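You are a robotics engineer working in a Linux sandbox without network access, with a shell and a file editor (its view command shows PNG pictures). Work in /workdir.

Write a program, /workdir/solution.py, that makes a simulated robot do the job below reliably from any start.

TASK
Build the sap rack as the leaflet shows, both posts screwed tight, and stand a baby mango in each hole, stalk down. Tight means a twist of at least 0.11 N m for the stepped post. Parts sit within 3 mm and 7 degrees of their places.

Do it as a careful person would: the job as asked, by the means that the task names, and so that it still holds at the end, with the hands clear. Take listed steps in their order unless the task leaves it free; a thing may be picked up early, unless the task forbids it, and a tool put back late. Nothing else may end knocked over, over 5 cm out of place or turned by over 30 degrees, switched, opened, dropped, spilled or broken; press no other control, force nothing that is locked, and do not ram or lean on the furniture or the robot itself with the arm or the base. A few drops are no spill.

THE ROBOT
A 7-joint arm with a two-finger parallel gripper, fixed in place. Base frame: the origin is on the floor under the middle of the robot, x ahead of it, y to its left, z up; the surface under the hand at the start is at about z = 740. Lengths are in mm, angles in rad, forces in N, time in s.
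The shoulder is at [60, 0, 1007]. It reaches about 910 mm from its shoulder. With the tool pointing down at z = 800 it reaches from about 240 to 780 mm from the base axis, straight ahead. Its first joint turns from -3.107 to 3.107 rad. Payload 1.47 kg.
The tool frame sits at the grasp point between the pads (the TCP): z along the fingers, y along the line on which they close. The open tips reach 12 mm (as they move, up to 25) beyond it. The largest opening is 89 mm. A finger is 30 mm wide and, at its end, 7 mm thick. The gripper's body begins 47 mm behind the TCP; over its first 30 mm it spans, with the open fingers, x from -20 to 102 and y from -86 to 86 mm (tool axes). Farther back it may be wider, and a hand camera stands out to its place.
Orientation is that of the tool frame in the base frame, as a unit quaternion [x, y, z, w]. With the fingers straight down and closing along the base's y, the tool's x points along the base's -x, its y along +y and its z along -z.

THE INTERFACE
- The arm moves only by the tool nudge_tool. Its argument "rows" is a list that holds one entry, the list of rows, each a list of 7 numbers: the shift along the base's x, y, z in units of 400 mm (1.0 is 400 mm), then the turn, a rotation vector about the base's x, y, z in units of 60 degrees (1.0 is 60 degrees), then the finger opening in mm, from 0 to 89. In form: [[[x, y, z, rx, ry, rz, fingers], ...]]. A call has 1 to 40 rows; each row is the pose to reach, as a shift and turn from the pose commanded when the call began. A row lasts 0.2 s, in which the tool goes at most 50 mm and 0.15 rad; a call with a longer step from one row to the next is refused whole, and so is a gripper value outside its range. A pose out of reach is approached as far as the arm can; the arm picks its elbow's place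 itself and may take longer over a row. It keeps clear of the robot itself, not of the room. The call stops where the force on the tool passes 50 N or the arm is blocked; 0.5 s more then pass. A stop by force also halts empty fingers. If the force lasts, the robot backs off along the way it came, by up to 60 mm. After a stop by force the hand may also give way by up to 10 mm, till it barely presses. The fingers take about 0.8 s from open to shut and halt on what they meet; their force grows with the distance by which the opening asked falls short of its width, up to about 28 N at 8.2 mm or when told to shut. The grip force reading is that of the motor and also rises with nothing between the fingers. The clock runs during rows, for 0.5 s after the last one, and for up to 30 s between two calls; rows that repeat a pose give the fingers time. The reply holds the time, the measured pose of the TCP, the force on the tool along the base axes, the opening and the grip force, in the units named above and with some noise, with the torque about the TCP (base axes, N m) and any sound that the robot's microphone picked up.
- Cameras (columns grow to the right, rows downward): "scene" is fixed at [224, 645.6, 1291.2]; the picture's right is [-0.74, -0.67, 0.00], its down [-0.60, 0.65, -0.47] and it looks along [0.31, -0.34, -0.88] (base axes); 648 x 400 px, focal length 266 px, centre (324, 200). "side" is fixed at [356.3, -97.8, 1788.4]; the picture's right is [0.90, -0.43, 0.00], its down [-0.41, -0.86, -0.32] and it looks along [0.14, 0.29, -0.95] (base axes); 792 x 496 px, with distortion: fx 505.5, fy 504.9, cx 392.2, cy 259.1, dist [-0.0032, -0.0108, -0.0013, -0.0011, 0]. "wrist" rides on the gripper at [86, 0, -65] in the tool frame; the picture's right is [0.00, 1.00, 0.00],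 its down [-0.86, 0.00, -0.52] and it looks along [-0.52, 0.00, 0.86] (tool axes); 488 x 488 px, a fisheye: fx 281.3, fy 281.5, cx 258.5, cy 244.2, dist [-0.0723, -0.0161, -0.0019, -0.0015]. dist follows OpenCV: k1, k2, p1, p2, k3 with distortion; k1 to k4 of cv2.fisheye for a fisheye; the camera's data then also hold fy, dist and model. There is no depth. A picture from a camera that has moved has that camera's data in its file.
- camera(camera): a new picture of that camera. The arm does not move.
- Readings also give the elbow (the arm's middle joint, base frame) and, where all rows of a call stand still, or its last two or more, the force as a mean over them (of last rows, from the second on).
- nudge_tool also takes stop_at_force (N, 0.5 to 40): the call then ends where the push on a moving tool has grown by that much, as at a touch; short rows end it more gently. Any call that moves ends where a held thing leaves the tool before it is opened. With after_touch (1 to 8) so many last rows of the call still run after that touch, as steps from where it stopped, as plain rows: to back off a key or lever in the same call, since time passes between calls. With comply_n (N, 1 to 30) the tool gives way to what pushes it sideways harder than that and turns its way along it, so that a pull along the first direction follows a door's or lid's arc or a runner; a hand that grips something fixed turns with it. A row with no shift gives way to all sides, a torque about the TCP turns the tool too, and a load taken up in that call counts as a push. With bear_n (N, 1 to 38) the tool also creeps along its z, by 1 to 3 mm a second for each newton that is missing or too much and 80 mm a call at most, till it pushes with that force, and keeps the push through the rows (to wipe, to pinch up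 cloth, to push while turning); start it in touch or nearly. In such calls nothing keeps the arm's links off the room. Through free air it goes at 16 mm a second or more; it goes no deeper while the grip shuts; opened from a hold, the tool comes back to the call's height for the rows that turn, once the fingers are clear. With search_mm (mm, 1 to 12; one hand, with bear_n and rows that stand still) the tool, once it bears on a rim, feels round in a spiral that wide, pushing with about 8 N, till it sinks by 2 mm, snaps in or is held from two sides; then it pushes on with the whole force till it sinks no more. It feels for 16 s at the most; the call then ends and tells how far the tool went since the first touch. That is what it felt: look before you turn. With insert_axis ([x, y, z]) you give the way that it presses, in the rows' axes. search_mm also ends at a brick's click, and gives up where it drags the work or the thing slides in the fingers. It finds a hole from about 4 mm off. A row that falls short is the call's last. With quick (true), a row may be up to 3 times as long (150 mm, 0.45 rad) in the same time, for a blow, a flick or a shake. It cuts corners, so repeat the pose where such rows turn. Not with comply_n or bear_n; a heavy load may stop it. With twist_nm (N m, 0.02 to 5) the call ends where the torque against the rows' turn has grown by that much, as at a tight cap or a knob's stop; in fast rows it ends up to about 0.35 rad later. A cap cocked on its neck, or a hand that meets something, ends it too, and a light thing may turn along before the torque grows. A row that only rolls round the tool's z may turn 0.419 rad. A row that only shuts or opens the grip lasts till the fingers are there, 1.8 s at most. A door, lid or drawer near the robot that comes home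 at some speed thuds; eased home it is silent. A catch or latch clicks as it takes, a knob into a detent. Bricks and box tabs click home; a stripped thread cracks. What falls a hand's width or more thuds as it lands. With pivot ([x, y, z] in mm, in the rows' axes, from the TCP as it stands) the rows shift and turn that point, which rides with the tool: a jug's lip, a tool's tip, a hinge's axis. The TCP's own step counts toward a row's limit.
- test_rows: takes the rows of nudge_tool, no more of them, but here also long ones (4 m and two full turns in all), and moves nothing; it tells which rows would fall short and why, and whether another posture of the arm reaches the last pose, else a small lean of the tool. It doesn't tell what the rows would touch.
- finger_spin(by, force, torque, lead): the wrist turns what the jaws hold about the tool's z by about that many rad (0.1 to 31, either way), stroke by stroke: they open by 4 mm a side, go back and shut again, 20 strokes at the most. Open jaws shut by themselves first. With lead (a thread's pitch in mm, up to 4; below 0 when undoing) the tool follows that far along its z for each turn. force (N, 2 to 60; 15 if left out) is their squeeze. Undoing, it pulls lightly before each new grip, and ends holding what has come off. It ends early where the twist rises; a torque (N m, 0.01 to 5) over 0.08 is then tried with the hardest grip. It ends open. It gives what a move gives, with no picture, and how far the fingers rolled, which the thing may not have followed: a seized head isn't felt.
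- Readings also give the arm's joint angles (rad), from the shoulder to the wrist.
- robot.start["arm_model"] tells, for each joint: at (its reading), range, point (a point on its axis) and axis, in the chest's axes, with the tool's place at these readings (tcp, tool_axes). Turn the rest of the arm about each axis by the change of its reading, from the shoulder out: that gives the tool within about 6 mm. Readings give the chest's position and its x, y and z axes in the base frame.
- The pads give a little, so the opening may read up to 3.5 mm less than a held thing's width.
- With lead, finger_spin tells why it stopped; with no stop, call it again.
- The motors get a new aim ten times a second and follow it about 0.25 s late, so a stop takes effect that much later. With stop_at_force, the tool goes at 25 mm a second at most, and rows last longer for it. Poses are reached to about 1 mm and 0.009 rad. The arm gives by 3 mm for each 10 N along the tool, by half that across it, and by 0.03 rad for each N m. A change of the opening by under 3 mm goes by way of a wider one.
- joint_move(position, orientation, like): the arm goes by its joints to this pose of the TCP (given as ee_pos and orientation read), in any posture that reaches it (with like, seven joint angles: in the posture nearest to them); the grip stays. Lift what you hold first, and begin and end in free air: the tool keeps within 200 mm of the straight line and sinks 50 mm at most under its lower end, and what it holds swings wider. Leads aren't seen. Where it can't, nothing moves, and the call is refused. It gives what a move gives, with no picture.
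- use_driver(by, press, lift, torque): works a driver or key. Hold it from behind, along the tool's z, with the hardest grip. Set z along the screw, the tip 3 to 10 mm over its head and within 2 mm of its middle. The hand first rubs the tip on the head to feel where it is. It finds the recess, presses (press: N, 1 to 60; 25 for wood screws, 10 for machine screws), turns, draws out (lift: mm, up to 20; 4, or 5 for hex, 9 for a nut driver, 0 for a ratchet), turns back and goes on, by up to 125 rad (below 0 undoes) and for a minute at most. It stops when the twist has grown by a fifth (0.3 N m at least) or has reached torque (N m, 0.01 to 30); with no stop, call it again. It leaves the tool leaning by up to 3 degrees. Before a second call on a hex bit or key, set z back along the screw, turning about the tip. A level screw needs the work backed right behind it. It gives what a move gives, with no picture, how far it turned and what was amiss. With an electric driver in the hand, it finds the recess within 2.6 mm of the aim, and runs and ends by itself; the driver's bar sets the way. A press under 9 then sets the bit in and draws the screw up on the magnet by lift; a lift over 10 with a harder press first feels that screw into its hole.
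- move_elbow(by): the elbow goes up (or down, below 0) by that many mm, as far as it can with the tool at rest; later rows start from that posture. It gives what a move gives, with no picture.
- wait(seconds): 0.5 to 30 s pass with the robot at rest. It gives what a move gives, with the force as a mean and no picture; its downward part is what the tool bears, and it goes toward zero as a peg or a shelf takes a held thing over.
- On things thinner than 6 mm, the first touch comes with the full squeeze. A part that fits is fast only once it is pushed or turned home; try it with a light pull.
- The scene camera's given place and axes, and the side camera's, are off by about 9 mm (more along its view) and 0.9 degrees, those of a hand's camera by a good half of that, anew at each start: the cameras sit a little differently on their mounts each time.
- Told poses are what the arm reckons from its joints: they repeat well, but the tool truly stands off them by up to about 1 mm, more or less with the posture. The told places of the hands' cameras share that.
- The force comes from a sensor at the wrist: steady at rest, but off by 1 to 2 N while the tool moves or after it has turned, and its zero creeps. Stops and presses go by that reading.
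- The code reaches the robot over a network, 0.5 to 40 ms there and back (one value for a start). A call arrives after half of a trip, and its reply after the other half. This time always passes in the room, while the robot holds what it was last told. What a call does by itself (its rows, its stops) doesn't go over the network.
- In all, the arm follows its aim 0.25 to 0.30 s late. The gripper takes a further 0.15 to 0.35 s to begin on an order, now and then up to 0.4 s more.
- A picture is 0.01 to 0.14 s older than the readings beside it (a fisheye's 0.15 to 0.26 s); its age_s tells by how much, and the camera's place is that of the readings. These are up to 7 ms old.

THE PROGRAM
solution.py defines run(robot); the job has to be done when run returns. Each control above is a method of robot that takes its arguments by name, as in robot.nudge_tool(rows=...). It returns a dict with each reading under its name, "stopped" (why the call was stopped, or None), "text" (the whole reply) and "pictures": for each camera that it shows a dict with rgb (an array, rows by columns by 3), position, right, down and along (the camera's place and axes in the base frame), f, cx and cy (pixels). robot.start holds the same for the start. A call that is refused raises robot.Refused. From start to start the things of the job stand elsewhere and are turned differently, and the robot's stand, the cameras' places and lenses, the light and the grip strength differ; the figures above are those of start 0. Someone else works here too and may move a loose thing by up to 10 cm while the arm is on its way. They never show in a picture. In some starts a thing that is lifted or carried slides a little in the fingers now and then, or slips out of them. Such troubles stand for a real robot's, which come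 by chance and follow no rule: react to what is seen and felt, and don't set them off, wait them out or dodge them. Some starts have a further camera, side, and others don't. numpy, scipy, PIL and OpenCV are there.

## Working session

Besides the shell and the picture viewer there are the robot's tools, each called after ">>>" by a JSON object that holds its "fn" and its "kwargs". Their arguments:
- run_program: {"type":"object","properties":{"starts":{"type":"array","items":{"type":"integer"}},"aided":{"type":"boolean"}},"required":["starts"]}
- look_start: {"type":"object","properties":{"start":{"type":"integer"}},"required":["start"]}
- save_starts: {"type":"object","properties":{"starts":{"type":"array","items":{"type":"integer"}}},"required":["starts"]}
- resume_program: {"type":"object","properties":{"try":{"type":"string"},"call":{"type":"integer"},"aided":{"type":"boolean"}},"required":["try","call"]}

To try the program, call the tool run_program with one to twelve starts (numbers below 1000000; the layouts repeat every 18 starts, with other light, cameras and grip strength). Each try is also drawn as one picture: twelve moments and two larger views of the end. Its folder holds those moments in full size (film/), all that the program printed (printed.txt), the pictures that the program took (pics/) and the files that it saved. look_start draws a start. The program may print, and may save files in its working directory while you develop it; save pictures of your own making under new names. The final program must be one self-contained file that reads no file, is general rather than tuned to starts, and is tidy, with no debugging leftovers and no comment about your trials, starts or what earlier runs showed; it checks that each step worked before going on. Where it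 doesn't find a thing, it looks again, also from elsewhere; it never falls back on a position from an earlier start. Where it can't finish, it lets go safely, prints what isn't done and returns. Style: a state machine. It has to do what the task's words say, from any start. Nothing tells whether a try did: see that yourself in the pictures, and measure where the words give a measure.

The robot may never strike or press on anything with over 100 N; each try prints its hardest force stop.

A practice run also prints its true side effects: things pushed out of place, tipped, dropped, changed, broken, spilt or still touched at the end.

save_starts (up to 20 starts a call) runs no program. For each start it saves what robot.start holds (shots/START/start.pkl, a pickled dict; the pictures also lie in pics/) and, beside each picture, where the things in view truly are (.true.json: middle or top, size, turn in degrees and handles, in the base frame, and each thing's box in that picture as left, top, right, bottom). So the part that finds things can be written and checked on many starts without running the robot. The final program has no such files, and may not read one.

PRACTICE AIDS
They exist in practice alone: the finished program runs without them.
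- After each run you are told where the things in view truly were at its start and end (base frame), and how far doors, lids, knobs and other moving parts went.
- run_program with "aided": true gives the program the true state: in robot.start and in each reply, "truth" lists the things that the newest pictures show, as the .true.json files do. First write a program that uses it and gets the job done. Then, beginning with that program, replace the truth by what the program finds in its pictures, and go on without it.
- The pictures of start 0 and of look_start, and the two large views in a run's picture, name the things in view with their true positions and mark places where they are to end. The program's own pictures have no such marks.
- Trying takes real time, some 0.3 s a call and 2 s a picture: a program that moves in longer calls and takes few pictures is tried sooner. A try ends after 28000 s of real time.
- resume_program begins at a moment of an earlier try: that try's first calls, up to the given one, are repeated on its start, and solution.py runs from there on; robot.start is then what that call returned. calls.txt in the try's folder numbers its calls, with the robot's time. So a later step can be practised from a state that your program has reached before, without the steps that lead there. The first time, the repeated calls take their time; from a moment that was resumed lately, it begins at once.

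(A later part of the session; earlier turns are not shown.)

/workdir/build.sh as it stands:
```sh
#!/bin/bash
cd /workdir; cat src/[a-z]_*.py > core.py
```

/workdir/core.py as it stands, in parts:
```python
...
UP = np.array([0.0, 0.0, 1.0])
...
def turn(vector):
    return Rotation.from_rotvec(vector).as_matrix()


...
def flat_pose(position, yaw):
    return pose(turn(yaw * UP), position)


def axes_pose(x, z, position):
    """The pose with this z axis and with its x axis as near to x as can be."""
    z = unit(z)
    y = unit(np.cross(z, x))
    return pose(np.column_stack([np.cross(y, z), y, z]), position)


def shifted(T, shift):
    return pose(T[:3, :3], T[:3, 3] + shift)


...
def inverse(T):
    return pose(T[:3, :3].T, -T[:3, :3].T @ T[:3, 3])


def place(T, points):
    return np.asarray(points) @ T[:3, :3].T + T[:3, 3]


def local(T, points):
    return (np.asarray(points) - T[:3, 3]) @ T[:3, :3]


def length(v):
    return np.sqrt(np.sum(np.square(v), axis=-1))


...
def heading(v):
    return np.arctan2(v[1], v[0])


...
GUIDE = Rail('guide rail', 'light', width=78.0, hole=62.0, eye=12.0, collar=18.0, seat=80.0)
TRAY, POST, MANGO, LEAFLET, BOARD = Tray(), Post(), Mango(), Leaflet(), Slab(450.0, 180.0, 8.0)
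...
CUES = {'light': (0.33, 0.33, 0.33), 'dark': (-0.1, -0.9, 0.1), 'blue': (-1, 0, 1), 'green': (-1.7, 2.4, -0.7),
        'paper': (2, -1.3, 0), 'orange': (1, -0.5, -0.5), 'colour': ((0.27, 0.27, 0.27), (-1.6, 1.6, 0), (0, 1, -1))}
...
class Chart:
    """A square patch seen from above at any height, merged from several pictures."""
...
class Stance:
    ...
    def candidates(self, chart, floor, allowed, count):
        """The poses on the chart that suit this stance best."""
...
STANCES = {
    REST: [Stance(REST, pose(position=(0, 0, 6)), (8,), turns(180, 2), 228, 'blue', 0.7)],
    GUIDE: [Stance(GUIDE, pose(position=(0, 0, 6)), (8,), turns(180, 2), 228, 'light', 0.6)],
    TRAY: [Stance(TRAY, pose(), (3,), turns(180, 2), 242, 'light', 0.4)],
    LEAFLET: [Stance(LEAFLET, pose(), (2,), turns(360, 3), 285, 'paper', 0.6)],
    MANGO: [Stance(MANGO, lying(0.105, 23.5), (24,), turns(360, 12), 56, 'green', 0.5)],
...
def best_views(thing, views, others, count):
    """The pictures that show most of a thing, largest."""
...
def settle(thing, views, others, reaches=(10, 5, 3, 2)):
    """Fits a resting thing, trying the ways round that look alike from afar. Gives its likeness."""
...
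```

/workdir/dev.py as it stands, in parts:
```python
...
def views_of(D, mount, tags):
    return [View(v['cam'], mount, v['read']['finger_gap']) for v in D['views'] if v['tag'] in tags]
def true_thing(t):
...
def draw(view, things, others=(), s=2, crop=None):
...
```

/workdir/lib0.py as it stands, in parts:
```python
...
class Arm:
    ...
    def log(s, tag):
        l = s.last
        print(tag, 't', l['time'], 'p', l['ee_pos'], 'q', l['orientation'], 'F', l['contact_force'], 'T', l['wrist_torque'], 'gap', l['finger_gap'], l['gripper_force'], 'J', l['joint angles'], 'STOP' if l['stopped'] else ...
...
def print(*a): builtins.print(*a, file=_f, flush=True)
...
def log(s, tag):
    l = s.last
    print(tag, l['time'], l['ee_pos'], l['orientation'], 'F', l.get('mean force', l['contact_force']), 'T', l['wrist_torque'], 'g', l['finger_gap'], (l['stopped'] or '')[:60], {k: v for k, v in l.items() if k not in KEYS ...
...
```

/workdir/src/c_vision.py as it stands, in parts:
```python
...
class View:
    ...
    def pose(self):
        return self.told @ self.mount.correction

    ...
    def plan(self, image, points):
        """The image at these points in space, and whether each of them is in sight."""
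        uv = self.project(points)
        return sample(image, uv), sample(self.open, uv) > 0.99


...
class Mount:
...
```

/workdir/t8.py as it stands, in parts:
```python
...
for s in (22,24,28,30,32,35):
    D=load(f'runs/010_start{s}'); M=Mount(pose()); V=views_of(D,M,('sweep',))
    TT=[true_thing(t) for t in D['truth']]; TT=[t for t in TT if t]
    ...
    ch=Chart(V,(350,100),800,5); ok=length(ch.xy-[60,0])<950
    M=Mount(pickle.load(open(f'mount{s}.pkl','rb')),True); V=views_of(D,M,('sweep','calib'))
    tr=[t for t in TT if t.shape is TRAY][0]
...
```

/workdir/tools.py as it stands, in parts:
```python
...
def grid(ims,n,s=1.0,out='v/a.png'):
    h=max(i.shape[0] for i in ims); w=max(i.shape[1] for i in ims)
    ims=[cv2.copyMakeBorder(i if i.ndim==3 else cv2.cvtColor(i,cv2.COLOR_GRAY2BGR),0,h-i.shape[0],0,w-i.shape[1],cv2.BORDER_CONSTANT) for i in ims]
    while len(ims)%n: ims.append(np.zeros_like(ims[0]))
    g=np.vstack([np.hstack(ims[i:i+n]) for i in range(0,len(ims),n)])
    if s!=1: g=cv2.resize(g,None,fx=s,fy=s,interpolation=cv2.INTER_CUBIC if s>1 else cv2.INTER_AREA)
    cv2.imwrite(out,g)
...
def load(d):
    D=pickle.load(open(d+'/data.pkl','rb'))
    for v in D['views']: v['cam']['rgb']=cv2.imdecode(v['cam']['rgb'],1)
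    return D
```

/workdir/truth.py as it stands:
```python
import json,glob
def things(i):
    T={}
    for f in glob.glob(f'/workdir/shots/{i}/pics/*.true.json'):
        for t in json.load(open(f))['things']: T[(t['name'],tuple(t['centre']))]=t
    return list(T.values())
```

View /workdir/start0/pics/000_scene.png

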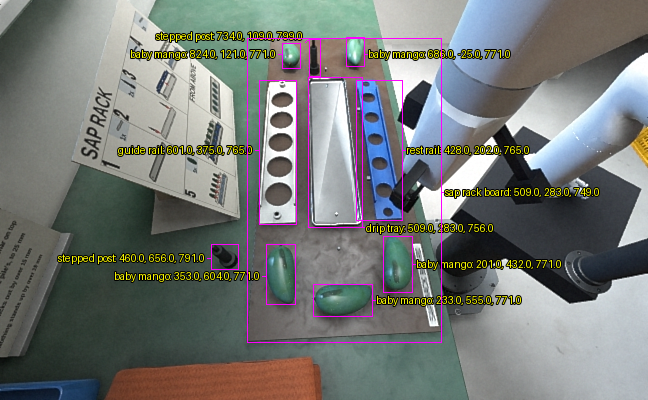

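View /workdir/start0/pics/000_side.png

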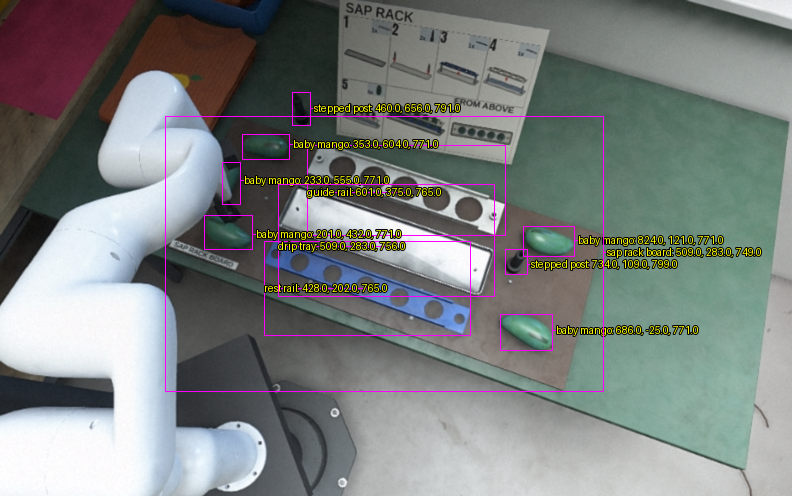

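```bash
cd /workdir; cat exp11.py; cat exp9.py; cat lg.sh; ls runs; python3 -c "
import pickle
s=pickle.load(open('shots/0/start.pkl','rb'))
print(s.keys()); print(s['arm_model']); print({k:v for k,v in s['pictures']['wrist'].items() if k!='rgb'})
print({k:v for k,v in s['pictures']['scene'].items() if k!='rgb'})
"
```

```text
def frame(z, x):
    z = np.array(z, float); x = np.array(x, float); return np.column_stack([x, np.cross(z, x), z])
def one(a, name=None):
    r = a.pic(name) if name else a.r.camera(camera='wrist')
    t = min((t for t in r['truth'] if 'mango' in t['name']), key=lambda t: np.linalg.norm(np.array(t['centre'])-a.p))
    print('    M', t['centre'], t['yaw'], t['tilt'], 'grip', a.last['gripper_force'], a.g); return t
def gentle(a, g, F):
    while True:
        a.go(g=g, hold=2)
        if a.last['gripper_force'] > 1.5 or g < 20: break
        g -= 3.05
    a.go(g=g-(F-a.last['gripper_force'])/1.9, hold=2); print('   ', a.g, a.last['gripper_force'])
def goT(a,T,**k): return a.go(T[:3,3],T[:3,:3],**k)
def run(robot):
    a = Arm(robot); a.g = 89
    for i,(c, yaw, hole, lean) in enumerate([([368,-253,771.], -102, 90-152, 2.5), ([458,477,771.], 5, 90-76, 0), ([348,413,771.], 82, 90, 2.5)]):
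        yaw = np.radians(yaw); z = -unit([np.cos(yaw), np.sin(yaw), 0.1])
        Mg = axes_pose(np.cross(UP,z), z, c)
        a.go(a.p*[1,1,0]+[0,0,1020])
        phi = np.radians(50)
        tz = np.array([0,-np.sin(phi),-np.cos(phi)]); tx = np.array([0,np.cos(phi),-np.sin(phi)])
        G = axes_pose(tx, tz, np.array([0,0,-4.])-10*tz-3*tx+[0,0,10])
        G = axes_pose(tx, tz, np.array([0,0,-3.])-13*tz-7*tx)
        T = Mg@G
        a.jm(T[:3,3]+[0,0,230], T[:3,:3])
        goT(a, shifted(T,[0,0,60]), hold=2, g=75); goT(a, T, hold=2, step=20)
        gentle(a, 55, 10); one(a)
        goT(a, shifted(T,[0,0,230]), step=20, hold=3); one(a)
        R = turn([0,0,np.pi/2])@turn([0,np.radians(lean),0]); S = pose(R, np.array([460,hole,778])-R@[3.3,0,-43]); P = S@G
        low = min(place(P,[x,0,21.5])[2] for x in (-15,15)); P = shifted(P,[0,0,839.5-low]); print('fall', 839.5-low, S[:3,3])
        a.jm(P[:3,3]+[0,0,130], P[:3,:3]); one(a)
        goT(a, shifted(P,[0,0,70]), hold=2)
        goT(a, P, step=8, hold=3); one(a, f'm{i}8')
        a.go(g=a.last['finger_gap']+7, hold=4); one(a, f'm{i}9')
        a.go(a.p-60*a.R[:,2], step=15, hold=2); one(a)
        a.call('wait', seconds=10); one(a)
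def frame(z, x):
    z = np.array(z, float); x = np.array(x, float); return np.column_stack([x, np.cross(z, x), z])
def one(a, name=None):
    r = a.pic(name) if name else a.r.camera(camera='wrist')
    t = min((t for t in r['truth'] if 'mango' in t['name']), key=lambda t: np.linalg.norm(np.array(t['centre'])-a.p))
    print('    M', t['centre'], t['yaw'], t['tilt'], 'grip', a.last['gripper_force'], a.g)
def gentle(a, g, F):
    while True:
        a.go(g=g); print('   ', g, a.last['gripper_force'])
        if a.last['gripper_force'] > 1.5 or g < 20: break
        g -= 3.05
    a.go(g=g-(F-a.last['gripper_force'])/2.8, hold=2); print('   ', a.g, a.last['gripper_force'])
def run(robot):
    a = Arm(robot); a.g = 89
    up = np.array([0,0,1.]); al = np.radians(45)
    for i,(c, yaw, hole, off, F) in enumerate([([368,-253,771.], -102, 90-152, 20, 9), ([458,477,771.], 5, 90-76, 30, 9), ([348,413,771.], 82, 90, 8, 9)]):
        c = np.array(c); yaw = np.radians(yaw)
        s = np.array([np.cos(yaw), np.sin(yaw), 0.1]); s /= np.linalg.norm(s); n = up - s*s[2]; n /= np.linalg.norm(n)
        a.go(a.p*[1,1,0]+[0,0,1020])
        al = np.radians(40)
        R = frame(np.sin(al)*s-np.cos(al)*n, np.cos(al)*s+np.sin(al)*n)
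        g = c - off*s - 10*R[:,2] + 3*R[:,0]
        try: a.jm(g+[0,0,230], R)
        except robot.Refused as e: print(e); continue
        a.go(g+[0,0,60], hold=2, g=75); a.pic(f'm{i}2')
        a.go(g, hold=2, step=20); a.pic(f'm{i}3')
        gentle(a, 55, F); one(a, f'm{i}4')
        a.go(g+[0,0,50], step=15, hold=3); one(a)
        a.go(g+[0,0,230], step=25, hold=3); one(a, f'm{i}5')
        h = np.array([-1.,0,0])
        R2 = frame(-np.sin(al)*up-np.cos(al)*h, -np.cos(al)*up+np.sin(al)*h)
        o = np.array([460,hole,0.]) - 10*R2[:,2] + 3*R2[:,0]
        a.jm(o+[0,0,1000], R2); one(a, f'm{i}6')
        a.go(o+[0,0,930], hold=2); one(a, f'm{i}7')
        a.go(o+[0,0,816+off-5], step=4, stop_at_force=2); one(a, f'm{i}8')
        a.call('wait', seconds=0.5)
        a.go(a.p+[0,0,1.5], hold=1)
        a.go(g=a.last['finger_gap']+8, hold=4); one(a, f'm{i}9')
        a.go(a.p-60*a.R[:,2], step=15, hold=2); one(a, f'm{i}a')
#!/bin/bash
cat /workdir/runs/$1/log.txt | sed -E 's/\[-?[01]\.[0-9]+, -?[01]\.[0-9]+, -?[01]\.[0-9]+, -?[01]\.[0-9]+\] //; s/T \[[^]]*\]//' | grep -v -E '^want|^wait' | cut -c1-120
002_start4
003_start5
004_start5
005_start5
006_start5
007_start5
008_start15
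009_start12
010_start22
010_start24
010_start28
010_start30
010_start32
010_start35
011_start5
012_start5
013_start5
dict_keys(['stopped', 'text', 'time', 'ee_pos', 'orientation', 'contact_force', 'wrist_torque', 'finger_gap', 'gripper_force', 'joint angles', 'elbow', 'chest position', 'chest axes', 'pictures', 'arm_model'])
{'at': [1.10026, -0.11188, 0.01815, 2.10469, 0.00209, 1.14878, -2.02388], 'range': [[-3.05433, 3.05433], [-2.02458, 2.05949], [-3.05433, 3.05433], [-0.05236, 3.15905], [-3.05433, 3.05433], [-1.65806, 3.10669], [-3.05433, 3.05433]], 'point': [[60.0, 0.0, 0.0], [60.0, 0.0, 0.0], [45.2, -29.1, 291.2], [68.0, 17.8, 297.0], [218.6, 327.3, 227.4], [218.6, 327.3, 227.4], [251.9, 395.6, 130.4]], 'axis': [[0.0, 0.0, 1.0], [-0.8913, 0.4534, 0.0], [-0.0506, -0.0995, 0.9938], [-0.8994, 0.4372, -0.002], [0.3996, 0.82, -0.4097], [-0.899, 0.438, -0.0001], [0.0001, -0.0001, -1.0]], 'slides': [False, False, False, False, False, False, False], 'tcp': [251.9, 395.6, -19.4], 'tool_axes': [[-1.0, 0.0004, -0.0001], [0.0004, 1.0, -0.0001], [0.0001, -0.0001, -1.0]]}
{'position': array([ 165.4,  395.6, 1051.1]), 'right': array([ 3.e-04,  1.e+00, -7.e-04]), 'down': array([8.557e-01, 1.000e-04, 5.175e-01]), 'along': array([ 5.175e-01, -8.000e-04, -8.557e-01]), 'f': 281.3, 'cx': 258.5, 'cy': 244.2, 'fy': 281.5, 'dist': array([-0.0723, -0.0161, -0.0019, -0.0015]), 'model': 'fisheye', 'age_s': 0.213}
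{'position': array([ 224. ,  645.6, 1291.2]), 'right': array([-0.7379, -0.6749,  0.    ]), 'down': array([-0.5971,  0.6529, -0.4661]), 'along': array([ 0.3145, -0.3439, -0.8848]), 'f': 265.8, 'cx': 324.0, 'cy': 200.0, 'age_s': 0.033}
```

```bash
cd /workdir; cat > t10.py <<'EOF'
from dev import *
from truth import things
for i in range(18):
    T=things(i); g=[t for t in T if t['name']=='sap rack board'][0]
    B=flat_pose([*g['centre'][:2],0],np.radians(g['yaw']))
    if local(B,[60,0,0])[1]>0: B=B@pose(turn(np.pi*UP))
    sh=local(B,[60,0,0]); print(i,'yaw',round(np.degrees(heading(B[:3,0]))),'shoulder',sh[:2].round())
    s=''
    for t in T:
        n=t['name']
        if n in('baby mango','stepped post','rest rail','guide rail','drip tray'):
            c=np.array(t['centre']); l=local(B,c); r=length(c[:2]-[60,0])
            s+=f"  {n.split()[-1][0] if n[0] in 'bs' else n[:2]}({l[0]:.0f},{l[1]:.0f},{l[2]:.0f} y{(t['yaw']-np.degrees(heading(B[:3,0]))+180)%360-180:.0f} t{t['tilt']:.0f} r{r:.0f})"
    print(s)
EOF
python3 t10.py
```

```text
0 yaw -45 shoulder [-117. -518.]
  re(0,-115,765 y0 t0 r420)  gu(-0,130,765 y0 t0 r658)  m(-337,117,771 y8 t6 r671)  m(-387,-3,771 y95 t6 r581)  m(-323,-112,771 y172 t6 r454)  m(337,108,771 y-175 t6 r774)  m(343,-93,771 y-12 t6 r626)  p(-298,229,791 y121 t0 r768)  p(282,36,799 y0 t0 r683)  dr(0,0,756 y0 t0 r531)
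1 yaw -45 shoulder [-168. -467.]
  re(0,-115,765 y0 t0 r391)  gu(-0,130,765 y0 t0 r621)  m(-338,117,771 y8 t6 r609)  m(-387,-3,771 y95 t6 r514)  m(-323,-112,771 y172 t6 r388)  m(337,108,771 y-175 t6 r766)  m(343,-93,771 y-12 t6 r633)  p(-88,-176,799 y-109 t0 r302)  p(264,-170,799 y-132 t0 r525)  dr(0,0,756 y0 t0 r497)
2 yaw -45 shoulder [-167. -518.]
  re(1,-115,765 y0 t0 r436)  gu(-0,130,765 y0 t0 r669)  m(-337,117,771 y8 t6 r657)  m(-386,-3,771 y95 t6 r560)  m(-322,-112,771 y172 t6 r434)  m(339,108,771 y-175 t6 r805)  m(344,-92,771 y-12 t6 r665)  p(-417,-117,799 y104 t0 r472)  p(442,-46,799 y-176 t0 r770)  dr(0,0,756 y0 t0 r544)
3 yaw -90 shoulder [-210. -400.]
  re(-0,-115,765 y0 t0 r354)  gu(0,130,765 y0 t0 r570)  m(-338,117,771 y8 t6 r533)  m(-387,-3,771 y95 t6 r435)  m(-323,-112,771 y172 t6 r309)  m(292,221,763 y176 t6 r799)  m(343,-93,771 y-12 t6 r633)  p(-309,5,799 y-20 t0 r417)  p(289,69,799 y-176 t0 r685)  dr(0,0,756 y0 t0 r452)
4 yaw -90 shoulder [-160. -400.]
  re(5,-169,760 y-179 t15 r284)  gu(0,130,765 y0 t0 r554)  m(-338,117,771 y8 t6 r547)  m(-387,-3,771 y95 t6 r457)  m(-323,-113,771 y172 t6 r330)  m(338,108,771 y-175 t6 r711)  m(343,-92,771 y-12 t6 r590)  p(-350,272,753 y-155 t95 r698)  p(438,-117,799 y-67 t0 r662)  dr(0,0,756 y0 t0 r431)
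5 yaw -90 shoulder [  90. -400.]
  re(-0,-115,765 y0 t0 r299)  gu(0,130,765 y0 t0 r538)  m(-379,206,765 y56 t16 r766)  m(-387,-3,771 y95 t6 r621)  m(-323,-112,771 y172 t6 r504)  m(338,108,771 y-175 t6 r565)  m(343,-92,771 y-12 t6 r399)  p(-308,-18,799 y157 t0 r552)  p(307,273,791 y74 t0 r707)  dr(0,0,756 y0 t0 r410)
6 yaw -45 shoulder [ -67. -568.]
  re(1,-115,765 y0 t0 r458)  gu(-0,130,765 y0 t0 r701)  m(-365,212,764 y32 t16 r835)  m(-387,-4,771 y95 t6 r649)  m(-322,-113,771 y172 t6 r521)  m(314,212,765 y99 t14 r868)  m(343,-93,771 y-12 t6 r628)  p(-423,-113,799 y-118 t0 r577)  p(285,-166,799 y0 t0 r534)  dr(0,0,756 y0 t0 r572)
7 yaw -45 shoulder [-117. -518.]
  re(0,-115,765 y0 t0 r420)  gu(-0,130,765 y0 t0 r658)  m(-337,117,771 y8 t6 r671)  m(-387,-3,771 y95 t6 r581)  m(-323,-112,771 y172 t6 r454)  m(337,108,771 y-175 t6 r774)  m(343,-93,771 y-12 t6 r626)  p(-286,-39,799 y90 t0 r508)  p(340,-21,799 y70 t0 r676)  dr(0,0,756 y0 t0 r531)
8 yaw -90 shoulder [-160. -400.]
  re(18,-104,765 y2 t0 r345)  gu(0,130,765 y0 t0 r554)  m(-362,214,764 y50 t16 r646)  m(-387,-3,771 y95 t6 r457)  m(-323,-112,771 y172 t6 r331)  m(338,108,771 y-175 t6 r711)  m(343,-93,771 y-12 t6 r589)  p(-538,-56,753 y-96 t96 r511)  p(436,80,799 y-141 t0 r765)  dr(0,0,756 y0 t0 r431)
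9 yaw -45 shoulder [  83. -467.]
  re(4,-153,765 y-175 t15 r324)  gu(-0,130,765 y0 t0 r603)  m(-337,117,771 y8 t6 r719)  m(-387,-2,771 y95 t6 r661)  m(-323,-112,771 y172 t6 r539)  m(337,108,771 y-175 t6 r629)  m(344,-92,771 y-12 t6 r457)  p(-430,132,799 y117 t0 r788)  p(359,40,799 y-43 t0 r577)  dr(0,0,756 y0 t0 r475)
10 yaw -45 shoulder [  33. -468.]
  re(9,-146,765 y-178 t0 r323)  gu(-0,130,765 y0 t0 r599)  m(-379,257,763 y10 t6 r834)  m(-387,-4,771 y95 t6 r626)  m(-322,-113,771 y172 t6 r502)  m(331,211,763 y-141 t6 r742)  m(343,-93,771 y-12 t6 r487)  p(-272,115,799 y-97 t0 r657)  p(397,47,799 y178 t0 r631)  dr(0,0,756 y0 t0 r469)Traceback (most recent call last):
  File "/workdir/t10.py", line 4, in <module>
    T=things(i); g=[t for t in T if t['name']=='sap rack board'][0]
                   ~~~~~~~~~~~~~~~~~~~~~~~~~~~~~~~~~~~~~~~~~~~~~^^^
IndexError: list index out of range
```

```bash
cd /workdir; cat >> truth.py <<'EOF'
import numpy as np
def board(i):
    from core import flat_pose, local, pose, turn, UP, shifted
    T=things(i); g=[t for t in T if t['name']=='guide rail'][0]
    B=flat_pose([*g['centre'][:2],0],np.radians(g['yaw']))
    if local(B,[60,0,0])[1]>0: B=B@pose(turn(np.pi*UP))
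    return shifted(B,-130*B[:3,1])
EOF
sed -i 's/    T=things(i); g=.*/    T=things(i); B=board(i)/; /B=flat_pose/d; /if local(B/d; s/from truth import things/from truth import things, board/; s/range(18)/range(11,18)/' t10.py; python3 t10.py; python3 - <<'EOF'
import sys; sys.path.insert(0,'/workdir')
from truth import *
from core import *
names=set()
for i in range(18):
    B=board(i)
    for t in things(i):
        if t['name'] not in ('baby mango','stepped post','rest rail','guide rail','drip tray','sap rack board'):
            print(i,t['name'],local(B,t['centre']).round(),t['size'],round(t['yaw']-np.degrees(heading(B[:3,0]))))
EOF
```

```text
11 yaw -90 shoulder [ -60. -400.]
  re(-0,-115,765 y0 t0 r291)  gu(0,130,765 y0 t0 r533)  m(-388,206,765 y48 t16 r689)  m(-387,-3,771 y95 t6 r514)  m(-323,-112,771 y172 t6 r390)  m(312,207,763 y-23 t6 r712)  m(343,-92,771 y-12 t6 r507)  p(-321,9,799 y-62 t0 r485)  p(446,-57,799 y139 t0 r611)
12 yaw -45 shoulder [ -18. -568.]
  re(-1,-115,765 y0 t0 r453)  gu(-0,130,765 y0 t0 r698)  m(-338,116,771 y8 t6 r755)  m(-387,-3,771 y95 t6 r675)  m(-323,-113,771 y172 t6 r548)  m(282,221,763 y-96 t6 r844)  m(343,-93,771 y-12 t6 r597)  p(-428,-105,799 y164 t0 r618)  p(295,37,799 y-117 t0 r681)  dr(0,-0,756 y0 t0 r568)
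13 yaw -45 shoulder [ -17. -518.]
  re(1,-115,765 y0 t0 r403)  gu(-0,130,765 y0 t0 r648)  m(-337,117,771 y8 t6 r711)  m(-386,-3,771 y95 t6 r633)  m(-322,-113,771 y172 t6 r507)  m(339,108,771 y-175 t6 r720)  m(344,-92,771 y-12 t6 r558)  p(-276,323,791 y-68 t0 r880)  p(374,-12,799 y-169 t0 r639)  dr(0,-0,756 y0 t0 r518)
14 yaw -45 shoulder [ -68. -518.]
  re(42,-151,762 y-173 t10 r383)  gu(-0,130,765 y0 t0 r651)  m(-338,117,771 y8 t6 r690)  m(-387,-3,771 y95 t6 r606)  m(-323,-113,771 y172 t6 r479)  m(337,108,771 y-175 t6 r746)  m(343,-93,771 y-12 t6 r591)  p(-530,-9,753 y-121 t96 r688)  p(308,-179,799 y85 t0 r506)
15 yaw -90 shoulder [ -60. -400.]
  re(-0,-115,765 y0 t0 r291)  gu(0,130,765 y0 t0 r533)  m(-338,117,771 y8 t6 r587)  m(-387,-3,771 y95 t6 r514)  m(-323,-112,771 y172 t6 r390)  m(338,108,771 y-175 t6 r645)  m(343,-92,771 y-12 t6 r507)  p(-211,-174,799 y95 t0 r272)  p(419,22,799 y40 t0 r638)  dr(-0,0,756 y0 t0 r404)
16 yaw -45 shoulder [ -67. -468.]
  re(0,-115,765 y0 t0 r359)  gu(-0,130,765 y0 t0 r601)  m(-337,117,771 y8 t6 r644)  m(-387,-2,771 y95 t6 r564)  m(-323,-113,771 y172 t6 r438)  m(338,109,771 y-175 t6 r704)  m(344,-92,771 y-12 t6 r557)  p(-362,239,753 y172 t96 r765)  p(245,245,791 y145 t0 r777)  dr(0,-0,756 y0 t0 r472)
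17 yaw -90 shoulder [ -60. -450.]
  re(-0,-115,765 y0 t0 r340)  gu(0,130,765 y0 t0 r583)  m(-358,208,766 y84 t4 r722)  m(-387,-3,771 y95 t6 r554)  m(-323,-112,771 y172 t6 r428)  m(298,209,765 y61 t16 r750)  m(343,-93,771 y-12 t6 r538)  p(-331,107,799 y37 t0 r619)  p(434,71,799 y-54 t0 r718)  dr(-0,0,756 y0 t0 r454)
3 sap rack leaflet [-41. 319. 873.] [420.0, 193.0, 265.0] 4
5 sap rack leaflet [ 50. 311. 873.] [420.0, 193.0, 265.0] 5
```

```bash
cd /workdir; cat > t11.py <<'EOF'
from dev import *
ims=[]
for s in (22,24,28,30,32,35):
    D=load(f'runs/010_start{s}')
    TT=[true_thing(t) for t in D['truth']]; TT=[t for t in TT if t]
    M=Mount(pickle.load(open(f'mount{s}.pkl','rb')),True); V=views_of(D,M,('sweep','calib'))
    tr=[t for t in TT if t.shape is TRAY][0]
    ch=Chart(V,tr.at,650,3); ok=(length(ch.xy-[60,0])<950)
    l=local(tr.pose,np.dstack([ch.xy,0*ok])); ok&=(l[...,1]>-230)
    oth=[q for q in TT if q.shape in (LEAFLET,GUIDE)]
    for sc,t in STANCES[MANGO][0].candidates(ch,745,ok,8):
        lk=settle(t,V,oth)
        q=min([q for q in TT if q.shape is MANGO],key=lambda q:length(q.at-t.at)); d=length(q.at-t.at)
        v=best_views(t,V,oth,1)
        if not v: continue
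        v=v[0]; pts=place(t.pose,MANGO.grid[8:-8:4,::6].reshape(-1,3)*0.6)
        rgb,seen=v.plan(v.rgb,pts); m=np.median(rgb[seen],0) if seen.any() else np.zeros(3)
        lg=np.log(m+0.035)
        print(s,f'{sc:.2f} {lk:.2f} d={d:.1f}',local(tr.pose,t.at).round(),m,'green',(lg@CUES['green']).round(2),'g-r',(lg[1]-lg[0]).round(2),'g-b',(lg[1]-lg[2]).round(2))
        if d>8 and lk>0.5 or d<8 and lk<0.8:
            im=draw(v,[t],oth,2,(None,240)); cv2.putText(im,f'{s} {lk:.2f} d{d:.0f}',(3,15),0,0.5,(0,255,255),1); ims.append(im)
grid(ims,6)
EOF
./build.sh; python3 t11.py
```

```text
22 1.02 0.91 d=0.5 [-323. -112.   23.] [0.36 0.59 0.53] green 0.84 g-r 0.45 g-b 0.11
22 0.99 1.00 d=1.6 [-339.  117.   22.] [0.24 0.36 0.31] green 0.73 g-r 0.37 g-b 0.14
22 0.97 0.94 d=1.3 [339. 108.  23.] [0.32 0.48 0.4 ] green 0.74 g-r 0.36 g-b 0.18
22 0.95 0.96 d=1.4 [-388.   -2.   22.] [0.28 0.43 0.39] green 0.75 g-r 0.4 g-b 0.09
22 0.93 0.92 d=2.9 [342. -92.  25.] [0.44 0.63 0.53] green 0.68 g-r 0.33 g-b 0.15
22 0.65 0.51 d=271.9 [-598.  195.   32.] [0.71 0.59 0.17] green 0.48 g-r -0.17 g-b 1.11
22 0.59 0.50 d=290.8 [-623.  173.   30.] [0.72 0.59 0.18] green 0.46 g-r -0.18 g-b 1.09
22 0.49 0.60 d=296.4 [-625.  193.   23.] [0.67 0.56 0.15] green 0.52 g-r -0.18 g-b 1.18
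24 0.93 0.91 d=1.4 [-324. -113.   23.] [0.41 0.62 0.5 ] green 0.8 g-r 0.39 g-b 0.2
24 0.87 0.83 d=2.0 [343. -91.  23.] [0.67 0.93 0.75] green 0.68 g-r 0.32 g-b 0.21
24 0.86 0.92 d=1.0 [-387.   -4.   22.] [0.32 0.5  0.42] green 0.82 g-r 0.42 g-b 0.16
24 0.77 0.64 d=255.2 [-620.  213.   15.] [0.85 0.66 0.19] green 0.37 g-r -0.24 g-b 1.11
24 0.62 0.63 d=261.3 [-623.  173.   27.] [0.85 0.66 0.2 ] green 0.37 g-r -0.24 g-b 1.1
24 0.58 0.77 d=1.9 [312. 213.  18.] [0.48 0.67 0.53] green 0.7 g-r 0.32 g-b 0.23
24 0.51 0.72 d=1.0 [-365.  211.   17.] [0.28 0.39 0.32] green 0.63 g-r 0.29 g-b 0.19
24 0.41 0.91 d=1.4 [-324. -113.   23.] [0.41 0.62 0.5 ] green 0.8 g-r 0.39 g-b 0.2
28 0.97 0.94 d=1.6 [342. -92.  22.] [0.4 0.6 0.5] green 0.78 g-r 0.39 g-b 0.18
28 0.91 0.99 d=2.3 [-324. -113.   21.] [0.37 0.58 0.5 ] green 0.83 g-r 0.43 g-b 0.14
28 0.88 0.97 d=2.9 [-388.   -3.   20.] [0.25 0.41 0.36] green 0.86 g-r 0.46 g-b 0.13
28 0.60 0.67 d=3.4 [333. 213.  13.] [0.32 0.5  0.39] green 0.87 g-r 0.42 g-b 0.23
28 0.60 0.75 d=242.9 [-618.  215.   24.] [0.75 0.62 0.2 ] green 0.44 g-r -0.17 g-b 1.05
28 0.47 0.73 d=256.5 [-621.  173.   29.] [0.74 0.62 0.23] green 0.33 g-r -0.17 g-b 0.89
28 0.43 0.99 d=2.3 [-324. -113.   21.] [0.37 0.58 0.5 ] green 0.84 g-r 0.43 g-b 0.15
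28 0.40 0.63 d=11.2 [-380.  251.   24.] [0.22 0.31 0.25] green 0.69 g-r 0.33 g-b 0.19
30 0.95 0.96 d=1.4 [-338.  117.   22.] [0.29 0.47 0.39] green 0.85 g-r 0.43 g-b 0.16
30 0.92 0.79 d=1.2 [343. -92.  22.] [0.59 0.84 0.7 ] green 0.69 g-r 0.33 g-b 0.17
30 0.92 0.96 d=2.0 [-324. -113.   21.] [0.55 0.84 0.74] green 0.75 g-r 0.39 g-b 0.12
30 0.86 0.91 d=0.8 [-387.   -3.   23.] [0.34 0.5  0.45] green 0.68 g-r 0.36 g-b 0.1
30 0.63 0.75 d=2.4 [280. 222.  17.] [0.39 0.6  0.51] green 0.76 g-r 0.39 g-b 0.14
30 0.42 0.96 d=1.4 [-338.  117.   22.] [0.29 0.47 0.39] green 0.85 g-r 0.43 g-b 0.16
30 0.40 0.35 d=269.9 [  74. -117.   13.] [0.39 0.52 0.81] green 0.14 g-r 0.26 g-b -0.42
30 0.39 0.36 d=321.8 [  -1. -115.   16.] [0.31 0.48 0.81] green 0.36 g-r 0.41 g-b -0.49
32 1.00 1.00 d=2.0 [-339.  117.   21.] [0.28 0.44 0.36] green 0.8 g-r 0.4 g-b 0.17
32 0.96 0.86 d=2.0 [339. 108.  24.] [0.38 0.6  0.5 ] green 0.82 g-r 0.41 g-b 0.16
32 0.93 0.95 d=3.0 [-325. -114.   21.] [0.43 0.66 0.59] green 0.78 g-r 0.41 g-b 0.1
32 0.93 0.87 d=1.3 [343. -92.  22.] [0.45 0.69 0.58] green 0.8 g-r 0.4 g-b 0.17
32 0.92 0.99 d=1.7 [-388.   -3.   21.] [0.3  0.48 0.43] green 0.77 g-r 0.41 g-b 0.1
32 0.82 0.66 d=277.6 [-603.  202.   17.] [0.85 0.69 0.23] green 0.37 g-r -0.19 g-b 1.0
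32 0.60 0.59 d=287.7 [-622.  169.   30.] [0.86 0.7  0.23] green 0.4 g-r -0.19 g-b 1.02
32 0.51 0.88 d=307.5 [-633.  204.    9.] [0.79 0.66 0.21] green 0.4 g-r -0.18 g-b 1.02
35 0.99 0.97 d=1.6 [-324. -112.   22.] [0.31 0.48 0.43] green 0.72 g-r 0.38 g-b 0.1
35 0.92 0.95 d=1.8 [343. -91.  23.] [0.36 0.51 0.41] green 0.67 g-r 0.32 g-b 0.19
35 0.90 0.99 d=1.9 [-388.   -2.   22.] [0.3  0.44 0.4 ] green 0.63 g-r 0.33 g-b 0.09
35 0.67 0.50 d=245.0 [-603.  203.   20.] [0.7  0.53 0.16] green 0.3 g-r -0.25 g-b 1.05
35 0.63 0.80 d=2.8 [-361.  207.   17.] [0.24 0.36 0.33] green 0.68 g-r 0.36 g-b 0.1
35 0.61 0.79 d=4.4 [299. 213.  15.] [0.33 0.45 0.34] green 0.68 g-r 0.3 g-b 0.25
35 0.59 0.61 d=266.7 [-622.  172.   29.] [0.73 0.56 0.18] green 0.27 g-r -0.25 g-b 1.0
35 0.50 0.85 d=264.3 [-622.  191.   23.] [0.74 0.57 0.16] green 0.37 g-r -0.25 g-b 1.13
```

View /workdir/v/a.png

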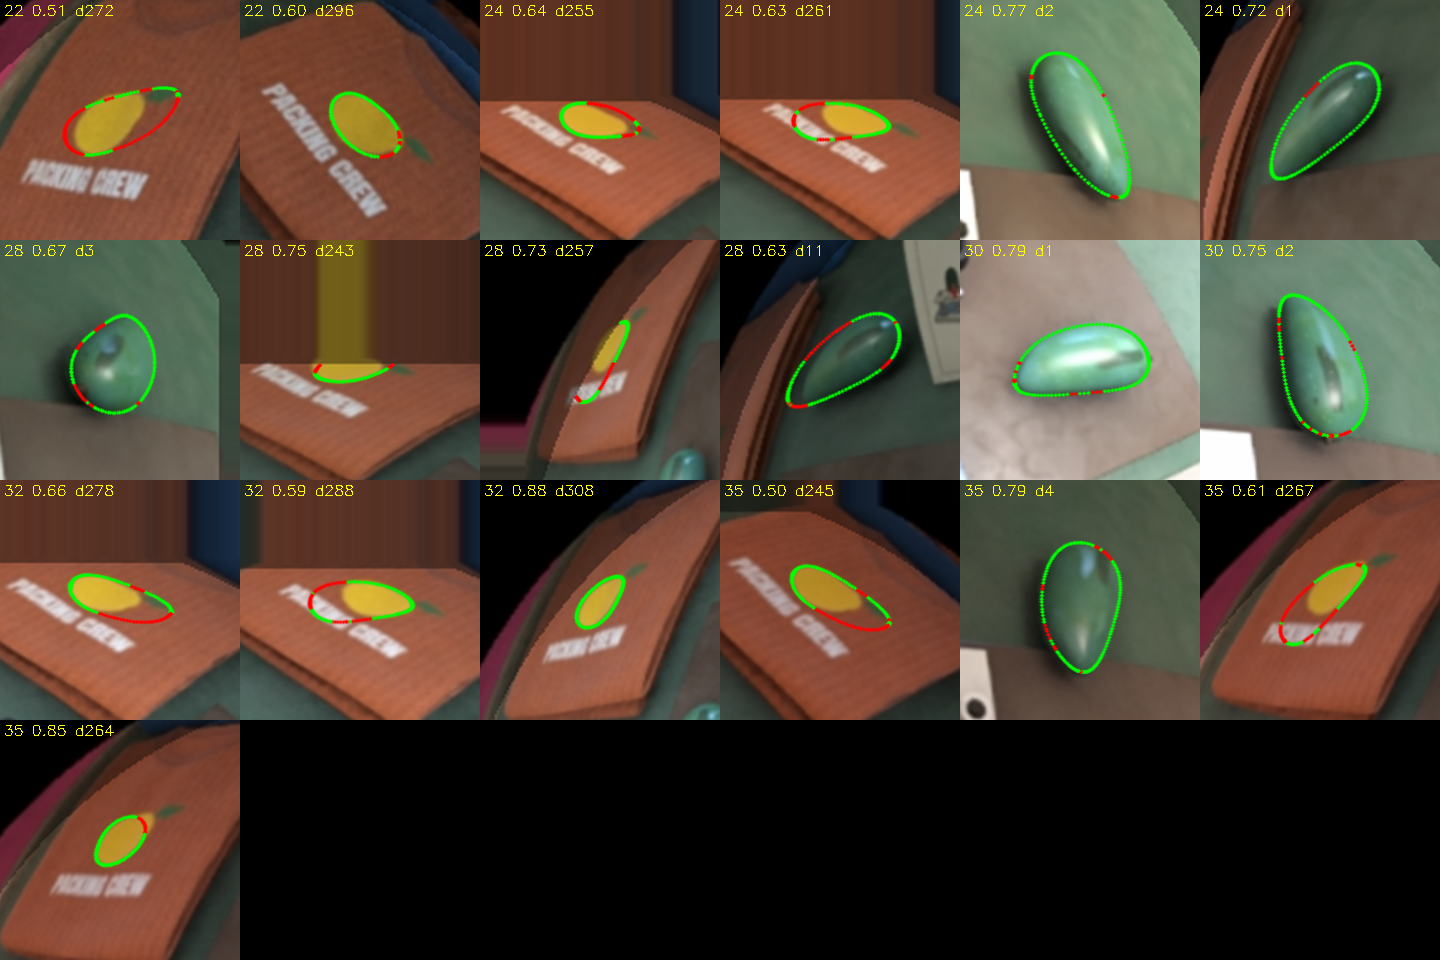

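```bash
cd /workdir; head -c 2500 runs/013_start5/log.txt; echo; grep -n -i -E "spin|search|bear" runs/006_start5/log.txt | cut -c1-900 | head -12; cat runs/006_start5/calls.txt | sed -n 1,30p | cut -c1-200
```

```text
go 257.3 [539.3, -247.7, 1018.9] [1.0, -0.001, 0.001, 0.0] F [0.2, 0.0, -0.7] T [0.04, 0.03, -0.04] g 88.8  
want [-0.26  -0.355  0.     2.446 -0.883  1.183  1.93 ]
jm 260.9 [370.4, -242.0, 1005.6] [-0.581, 0.716, -0.244, -0.301] F [0.1, -0.3, 0.0] T [-0.04, 0.02, 0.01] g 88.8  
go 262.8 [370.4, -241.6, 834.9] [-0.58, 0.716, -0.243, -0.302] F [0.54, -0.34, -0.64] T [-0.05, 0.04, 0.0] g 74.8  
go 264.4 [370.5, -242.1, 775.0] [-0.58, 0.716, -0.243, -0.302] F [0.24, -0.24, -0.28] T [-0.06, 0.01, 0.02] g 74.8  
go 266.2 [370.5, -242.0, 775.0] [-0.58, 0.716, -0.243, -0.302] F [0.18, -0.16, 0.02] T [-0.05, 0.02, 0.0] g 54.9  
go 267.3 [370.5, -242.1, 775.1] [-0.58, 0.716, -0.243, -0.302] F [0.06, -0.18, 0.18] T [-0.04, 0.02, 0.01] g 52.8  
go 268.9 [370.5, -242.0, 775.2] [-0.58, 0.716, -0.243, -0.303] F [0.21, -0.15, 0.4] T [-0.07, 0.01, 0.02] g 51.2  
go 270.4 [370.3, -242.0, 775.3] [-0.58, 0.716, -0.243, -0.303] F [0.17, -0.11, 0.35] T [-0.06, 0.0, 0.03] g 50.1  
    46.847368421052636 10.6
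    M [368.0, -253.0, 771.0] -102.0 6 grip 10.6 46.847368421052636
go 274.1 [370.3, -241.7, 1005.0] [-0.581, 0.716, -0.243, -0.302] F [0.17, -0.2, -1.53] T [-0.02, 0.04, -0.02] g 50.1  
    M [368.0, -253.0, 1001.0] -102.0 6 grip 10.9 46.847368421052636
fall 32.97514432244236 [460.         -63.42122547 821.10301751]
want [-0.041 -0.678  0.004  2.943  0.694  0.004  2.392]
jm 277.1 [454.0, -62.4, 994.3] [-0.008, 0.907, -0.02, 0.421] F [0.1, 0.6, -1.4] T [-0.09, 0.0, -0.03] g 50.1  
    M [459.0, -63.0, 983.0] -100.0 90 grip 10.8 46.847368421052636
go 278.5 [454.2, -63.0, 934.5] [-0.008, 0.907, -0.019, 0.421] F [0.49, 0.31, -1.43] T [-0.06, -0.02, 0.01] g 50.1  
go 281.4 [455.0, -63.1, 864.9] [-0.008, 0.907, -0.019, 0.421] F [0.22, 0.24, -1.55] T [-0.08, 0.0, -0.01] g 50.1  
    M [460.0, -63.0, 854.0] -100.0 90 grip 10.8 46.847368421052636
go 283.2 [455.0, -63.1, 864.9] [-0.008, 0.907, -0.019, 0.421] F [0.24, 0.32, -0.11] T [-0.07, 0.02, 0.0] g 56.8  
    M [460.0, -62.0, 821.0] -84.0 91 grip 0.0 57.1
go 285.9 [408.1, -61.3, 903.0] [-0.009, 0.906, -0.019, 0.422] F [-0.14, 0.2, 0.36] T [-0.05, -0.03, 0.0] g 56.8  
    M [460.0, -63.0, 821.0] -83.0 91 grip 0.0 57.1
wait {'seconds': 10} time: 296.4 | ee_pos: [408.1, -61.4, 903.0] | orientation: [-0.009, 0.906, -0.019, 0.422] | contact_force: [0.2, 0.2, 0.2] | mean force: [0.14, 0.16, 0.19] | wrist_torque: [-0.05, -0.01, 0.0] | finger_gap: 56.8
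    M [460.0, -63.0, 821.0] -83.0 91 grip 0.1 57.1
go 297.6 [408.7, -61.3, 1020.6] [-0
1 4.6 s joint_move
2 6.0 s nudge_tool
3 6.0 s camera
4 7.4 s nudge_tool
5 7.4 s camera
6 10.0 s nudge_tool
7 10.0 s camera
8 11.4 s nudge_tool
9 11.4 s camera
10 13.0 s nudge_tool
11 13.0 s camera
12 14.2 s nudge_tool
13 14.2 s camera
14 16.6 s nudge_tool
15 16.6 s camera
16 17.7 s wait
17 19.0 s nudge_tool
18 19.1 s camera
19 81.2 s finger_spin
20 81.3 s camera
21 102.1 s finger_spin
22 102.2 s camera
23 103.9 s nudge_tool
24 105.3 s nudge_tool
25 105.3 s camera
26 106.1 s nudge_tool
27 108.5 s joint_move
28 110.1 s nudge_tool
29 112.3 s nudge_tool
30 113.6 s nudge_tool
```

```bash
cd /workdir; cat exp5.py | head -70; python3 - <<'EOF'
import pickle
for i in range(18):
    s=pickle.load(open(f'/workdir/shots/{i}/start.pkl','rb')); print(i,s['ee_pos'],s['orientation'],s['finger_gap'],s['joint angles'],s['chest position'],list(s['pictures']))
EOF
```

```text
def frame(z, x):
    z = np.array(z, float); x = np.array(x, float); return np.column_stack([x, np.cross(z, x), z])
def one(r, near):
    t = min((t for t in r['truth'] if 'mango' in t['name']), key=lambda t: np.linalg.norm(np.array(t['centre'])-near))
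    print('    ', t['centre'], t['yaw'], t['tilt'], t['foot_top_z'])
def run(robot):
    a = Arm(robot); a.g = 89
    up = np.array([0,0,1.]); al = np.radians(45)
    for i,(c, yaw, hole, off) in enumerate([([368,-253,771.], -102, 90-148, 28), ([458,477,771.], 5, 90-74, 33)]):
        c = np.array(c); yaw = np.radians(yaw)
        s = np.array([np.cos(yaw), np.sin(yaw), 0.1]); s /= np.linalg.norm(s); n = up - s*s[2]; n /= np.linalg.norm(n)
        a.go(a.p*[1,1,0]+[0,0,1020])
        R = frame(np.sin(al)*s-np.cos(al)*n, np.cos(al)*s+np.sin(al)*n)
        g = c - off*s
        a.jm(g+[0,0,230], R); a.pic(f'm{i}1')
        a.go(g+[0,0,60], hold=2, g=80); a.pic(f'm{i}2')
        a.go(g+[0,0,3], hold=2); a.pic(f'm{i}3')
        a.go(g=0, hold=4); one(a.pic(f'm{i}4'), a.p)
        a.go(g+[0,0,230], step=25, hold=3); one(a.pic(f'm{i}5'), a.p)
        h = np.array([-1.,0,0])
        R2 = frame(-np.sin(al)*up-np.cos(al)*h, -np.cos(al)*up+np.sin(al)*h)
        a.jm([460,hole,1000], R2); one(a.pic(f'm{i}6'), a.p)
        a.go([460,hole,950], hold=2); one(a.pic(f'm{i}7'), a.p); a.pic(f's{i}7', 'scene')
        a.go([460,hole,840], step=4, stop_at_force=3); one(a.pic(f'm{i}8'), a.p); a.pic(f's{i}8', 'scene')
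        a.call('wait', seconds=0.5)
        a.go(g=a.last['finger_gap']+14, hold=4); one(a.pic(f'm{i}9'), a.p)
        a.go(a.p-60*a.R[:,2], step=15, hold=2); one(a.pic(f'm{i}a'), a.p)
0 [251.8, 395.5, 987.6] [0.0, 1.0, 0.0, 0.0] 88.8 [1.1, -0.112, 0.017, 2.105, 0.002, 1.148, -2.025] [0.1, 0.1, 1007.1] ['scene', 'wrist', 'side']
1 [314.9, 334.9, 1005.9] [0.0, 1.0, 0.0, 0.0] 88.8 [0.909, -0.187, 0.01, 2.129, 0.002, 1.199, -2.224] [0.1, 0.2, 1006.8] ['scene', 'wrist', 'side']
2 [461.3, -40.6, 986.1] [-0.001, 1.0, -0.001, 0.0] 88.7 [1.412, 1.077, -2.014, 2.147, 0.922, 1.628, 2.271] [-0.1, -0.1, 1007.3] ['scene', 'wrist', 'side']
3 [461.3, 36.2, 996.6] [0.001, 1.0, 0.0, 0.0] 88.8 [1.548, -0.796, -1.121, 2.155, -0.705, 1.443, -2.45] [0.0, -0.1, 1007.0] ['scene', 'wrist', 'side']
4 [249.4, -267.2, 1092.1] [-0.003, 1.0, -0.001, 0.001] 88.7 [-0.935, -0.508, -0.014, 2.157, -0.005, 1.489, 2.189] [0.0, -0.0, 1006.8] ['scene', 'wrist', 'side']
5 [464.7, 263.3, 1010.0] [0.0, 1.0, 0.0, 0.0] 88.8 [0.497, 0.019, 0.08, 1.895, -0.002, 1.227, -2.562] [-0.1, 0.1, 1007.2] ['scene', 'wrist', 'side']
6 [363.7, 286.3, 1079.0] [-0.001, 1.0, 0.001, 0.001] 88.8 [0.71, -0.209, 0.04, 1.943, 0.007, 1.407, -2.395] [0.0, -0.2, 1007.1] ['scene', 'wrist', 'side']
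7 [369.0, 131.7, 1072.4] [0.0, 1.0, 0.0, 0.001] 88.7 [1.196, -0.613, -0.574, 2.183, -0.319, 1.492, -2.409] [0.0, -0.0, 1007.1] ['scene', 'wrist', 'side']
8 [448.6, 97.9, 1041.5] [0.0, 1.0, 0.0, 0.0] 88.8 [1.574, -0.642, -1.016, 2.068, -0.538, 1.466, -2.417] [0.1, -0.0, 1007.2] ['scene', 'wrist', 'side']
9 [447.4, 67.4, 1010.1] [0.0, 1.0, 0.0, 0.0] 88.8 [1.529, -0.73, -1.047, 2.164, -0.623, 1.429, -2.424] [0.0, -0.0, 1007.0] ['scene', 'wrist', 'side']
10 [101.4, 406.5, 1086.6] [0.0, 1.0, 0.0, 0.0] 88.8 [1.464, -0.236, 0.003, 1.946, 0.002, 1.431, -1.674] [0.1, 0.1, 1007.0] ['scene', 'wrist', 'side']
11 [300.2, -418.5, 1019.5] [0.0, 1.0, 0.0, 0.0] 88.8 [-1.026, 0.016, -0.023, 1.871, 0.0, 1.255, 2.093] [0.2, 0.0, 1006.9] ['scene', 'wrist', 'side']
12 [218.6, 400.9, 989.8] [0.0, 1.0, -0.001, 0.0] 88.8 [1.169, -0.141, 0.024, 2.128, 0.003, 1.155, -1.95] [0.3, -0.0, 1007.0] ['scene', 'wrist', 'side']
13 [416.1, 50.9, 1056.4] [0.0, 1.0, 0.0, 0.0] 88.8 [1.433, -0.806, -0.885, 2.138, -0.593, 1.587, -2.419] [0.0, -0.1, 1007.0] ['scene', 'wrist', 'side']
14 [117.2, 509.8, 1077.5] [0.0, 1.0, 0.0, 0.0] 88.9 [1.457, 0.122, 0.002, 1.578, 0.0, 1.442, -1.682] [0.2, 0.1, 1006.9] ['scene', 'wrist', 'side']
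15 [331.4, 144.5, 1013.8] [0.002, 1.0, 0.0, 0.001] 88.8 [1.009, -0.653, -0.407, 2.431, -0.25, 1.328, -2.398] [0.2, 0.0, 1007.1] ['scene', 'wrist', 'side']
16 [286.8, 341.5, 1078.4] [0.0, 1.0, 0.0, 0.0] 88.8 [0.969, -0.232, 0.012, 1.965, 0.003, 1.408, -2.161] [0.2, -0.1, 1006.9] ['scene', 'wrist', 'side']
17 [444.6, -213.5, 1085.6] [0.001, 1.0, 0.0, 0.001] 88.9 [-0.661, -0.133, 0.143, 1.845, 0.019, 1.428, 2.62] [-0.1, 0.1, 1006.9] ['scene', 'wrist', 'side']
```

```bash
cd /workdir; python3 - <<'EOF'
import pickle
from core import *
np.set_printoptions(precision=4,suppress=True,linewidth=150)
for i in range(0,18,2):
    s=pickle.load(open(f'/workdir/shots/{i}/start.pkl','rb')); c=s['pictures']['wrist']; m=s['arm_model']
    C=axes_pose(c['right'],c['along'],c['position'])
    for A in (np.array(m['tool_axes']).T,np.array(m['tool_axes'])):
        T=pose(A,s['ee_pos']); X=inverse(T)@C
        print(i,X[:3,3],X[:3,2],X[:3,0],end=' | ')
    print(c['f'],c['cx'],c['cy'])
EOF
grep -n -E "finger_spin|search_mm" -r runs/00[3-6]*/printed.txt | cut -c1-700 | head; grep -A3 -E "finger_spin" runs/006_start5/printed.txt | cut -c1-1200 | head -20
```

```text
0 [ 86.3937   0.0591 -63.5086] [-0.5174 -0.0005  0.8557] [0.0001 1.     0.0006] | 0 [ 86.4064   0.0591 -63.4914] [-0.5176 -0.0005  0.8556] [0.0001 1.     0.0006] | 281.3 258.5 244.2
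2 [ 85.8685   0.0341 -63.5428] [-0.5152  0.0013  0.8571] [ 0.0001  1.     -0.0014] | 2 [ 85.932    0.0341 -63.4569] [-0.516   0.0013  0.8566] [ 0.0001  1.     -0.0014] | 281.3 258.5 244.2
4 [ 86.4772  -0.1562 -63.3811] [-0.5181  0.0002  0.8554] [-0.      1.     -0.0003] | 4 [ 86.7363  -0.1562 -63.0261] [-0.5216  0.0002  0.8532] [-0.      1.     -0.0002] | 281.3 258.5 244.2
6 [ 86.0806   0.0256 -63.0639] [-0.5164 -0.0006  0.8563] [0.0005 1.     0.001 ] | 6 [ 86.3196   0.0256 -62.7363] [-0.5197 -0.0006  0.8544] [0.0005 1.     0.001 ] | 281.3 258.5 244.2
8 [ 86.3809  -0.2959 -63.726 ] [-0.518  -0.001   0.8554] [-0.0028  1.     -0.0005] | 8 [ 86.4191  -0.2959 -63.6741] [-0.5185 -0.001   0.8551] [-0.0028  1.     -0.0005] | 281.3 258.5 244.2
10 [ 86.1001  -0.2656 -63.1   ] [-0.5167  0.0008  0.8561] [-0.0004  1.     -0.0012] | 10 [ 86.1001  -0.2656 -63.1   ] [-0.5167  0.0008  0.8561] [-0.0004  1.     -0.0012] | 281.3 258.5 244.2
12 [ 86.332    0.0523 -63.6571] [-0.5164 -0.0003  0.8563] [-0.0008  1.     -0.0001] | 12 [ 86.2683   0.0523 -63.7434] [-0.5156 -0.0003  0.8569] [-0.0008  1.     -0.0001] | 281.3 258.5 244.2
14 [ 82.4      0.217  -56.7999] [-0.5188 -0.0003  0.8549] [-0.0001  1.      0.0003] | 14 [ 82.4      0.217  -56.7999] [-0.5188 -0.0003  0.8549] [-0.0001  1.      0.0003] | 281.3 258.5 244.2
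16 [ 86.2872   0.1708 -63.5172] [-0.5164 -0.0003  0.8563] [0.0004 1.     0.0006] | 16 [ 86.3126   0.1708 -63.4827] [-0.5168 -0.0003  0.8561] [0.0004 1.     0.0006] | 281.3 258.5 244.2
runs/004_start5/printed.txt:51:finger_spin {'by': 25.0, 'force': 20, 'torque': 0.2, 'lead': 1.0} 
runs/004_start5/printed.txt:56:finger_spin {'by': 25.0, 'force': 20, 'torque': 0.2, 'lead': 1.0} 
```

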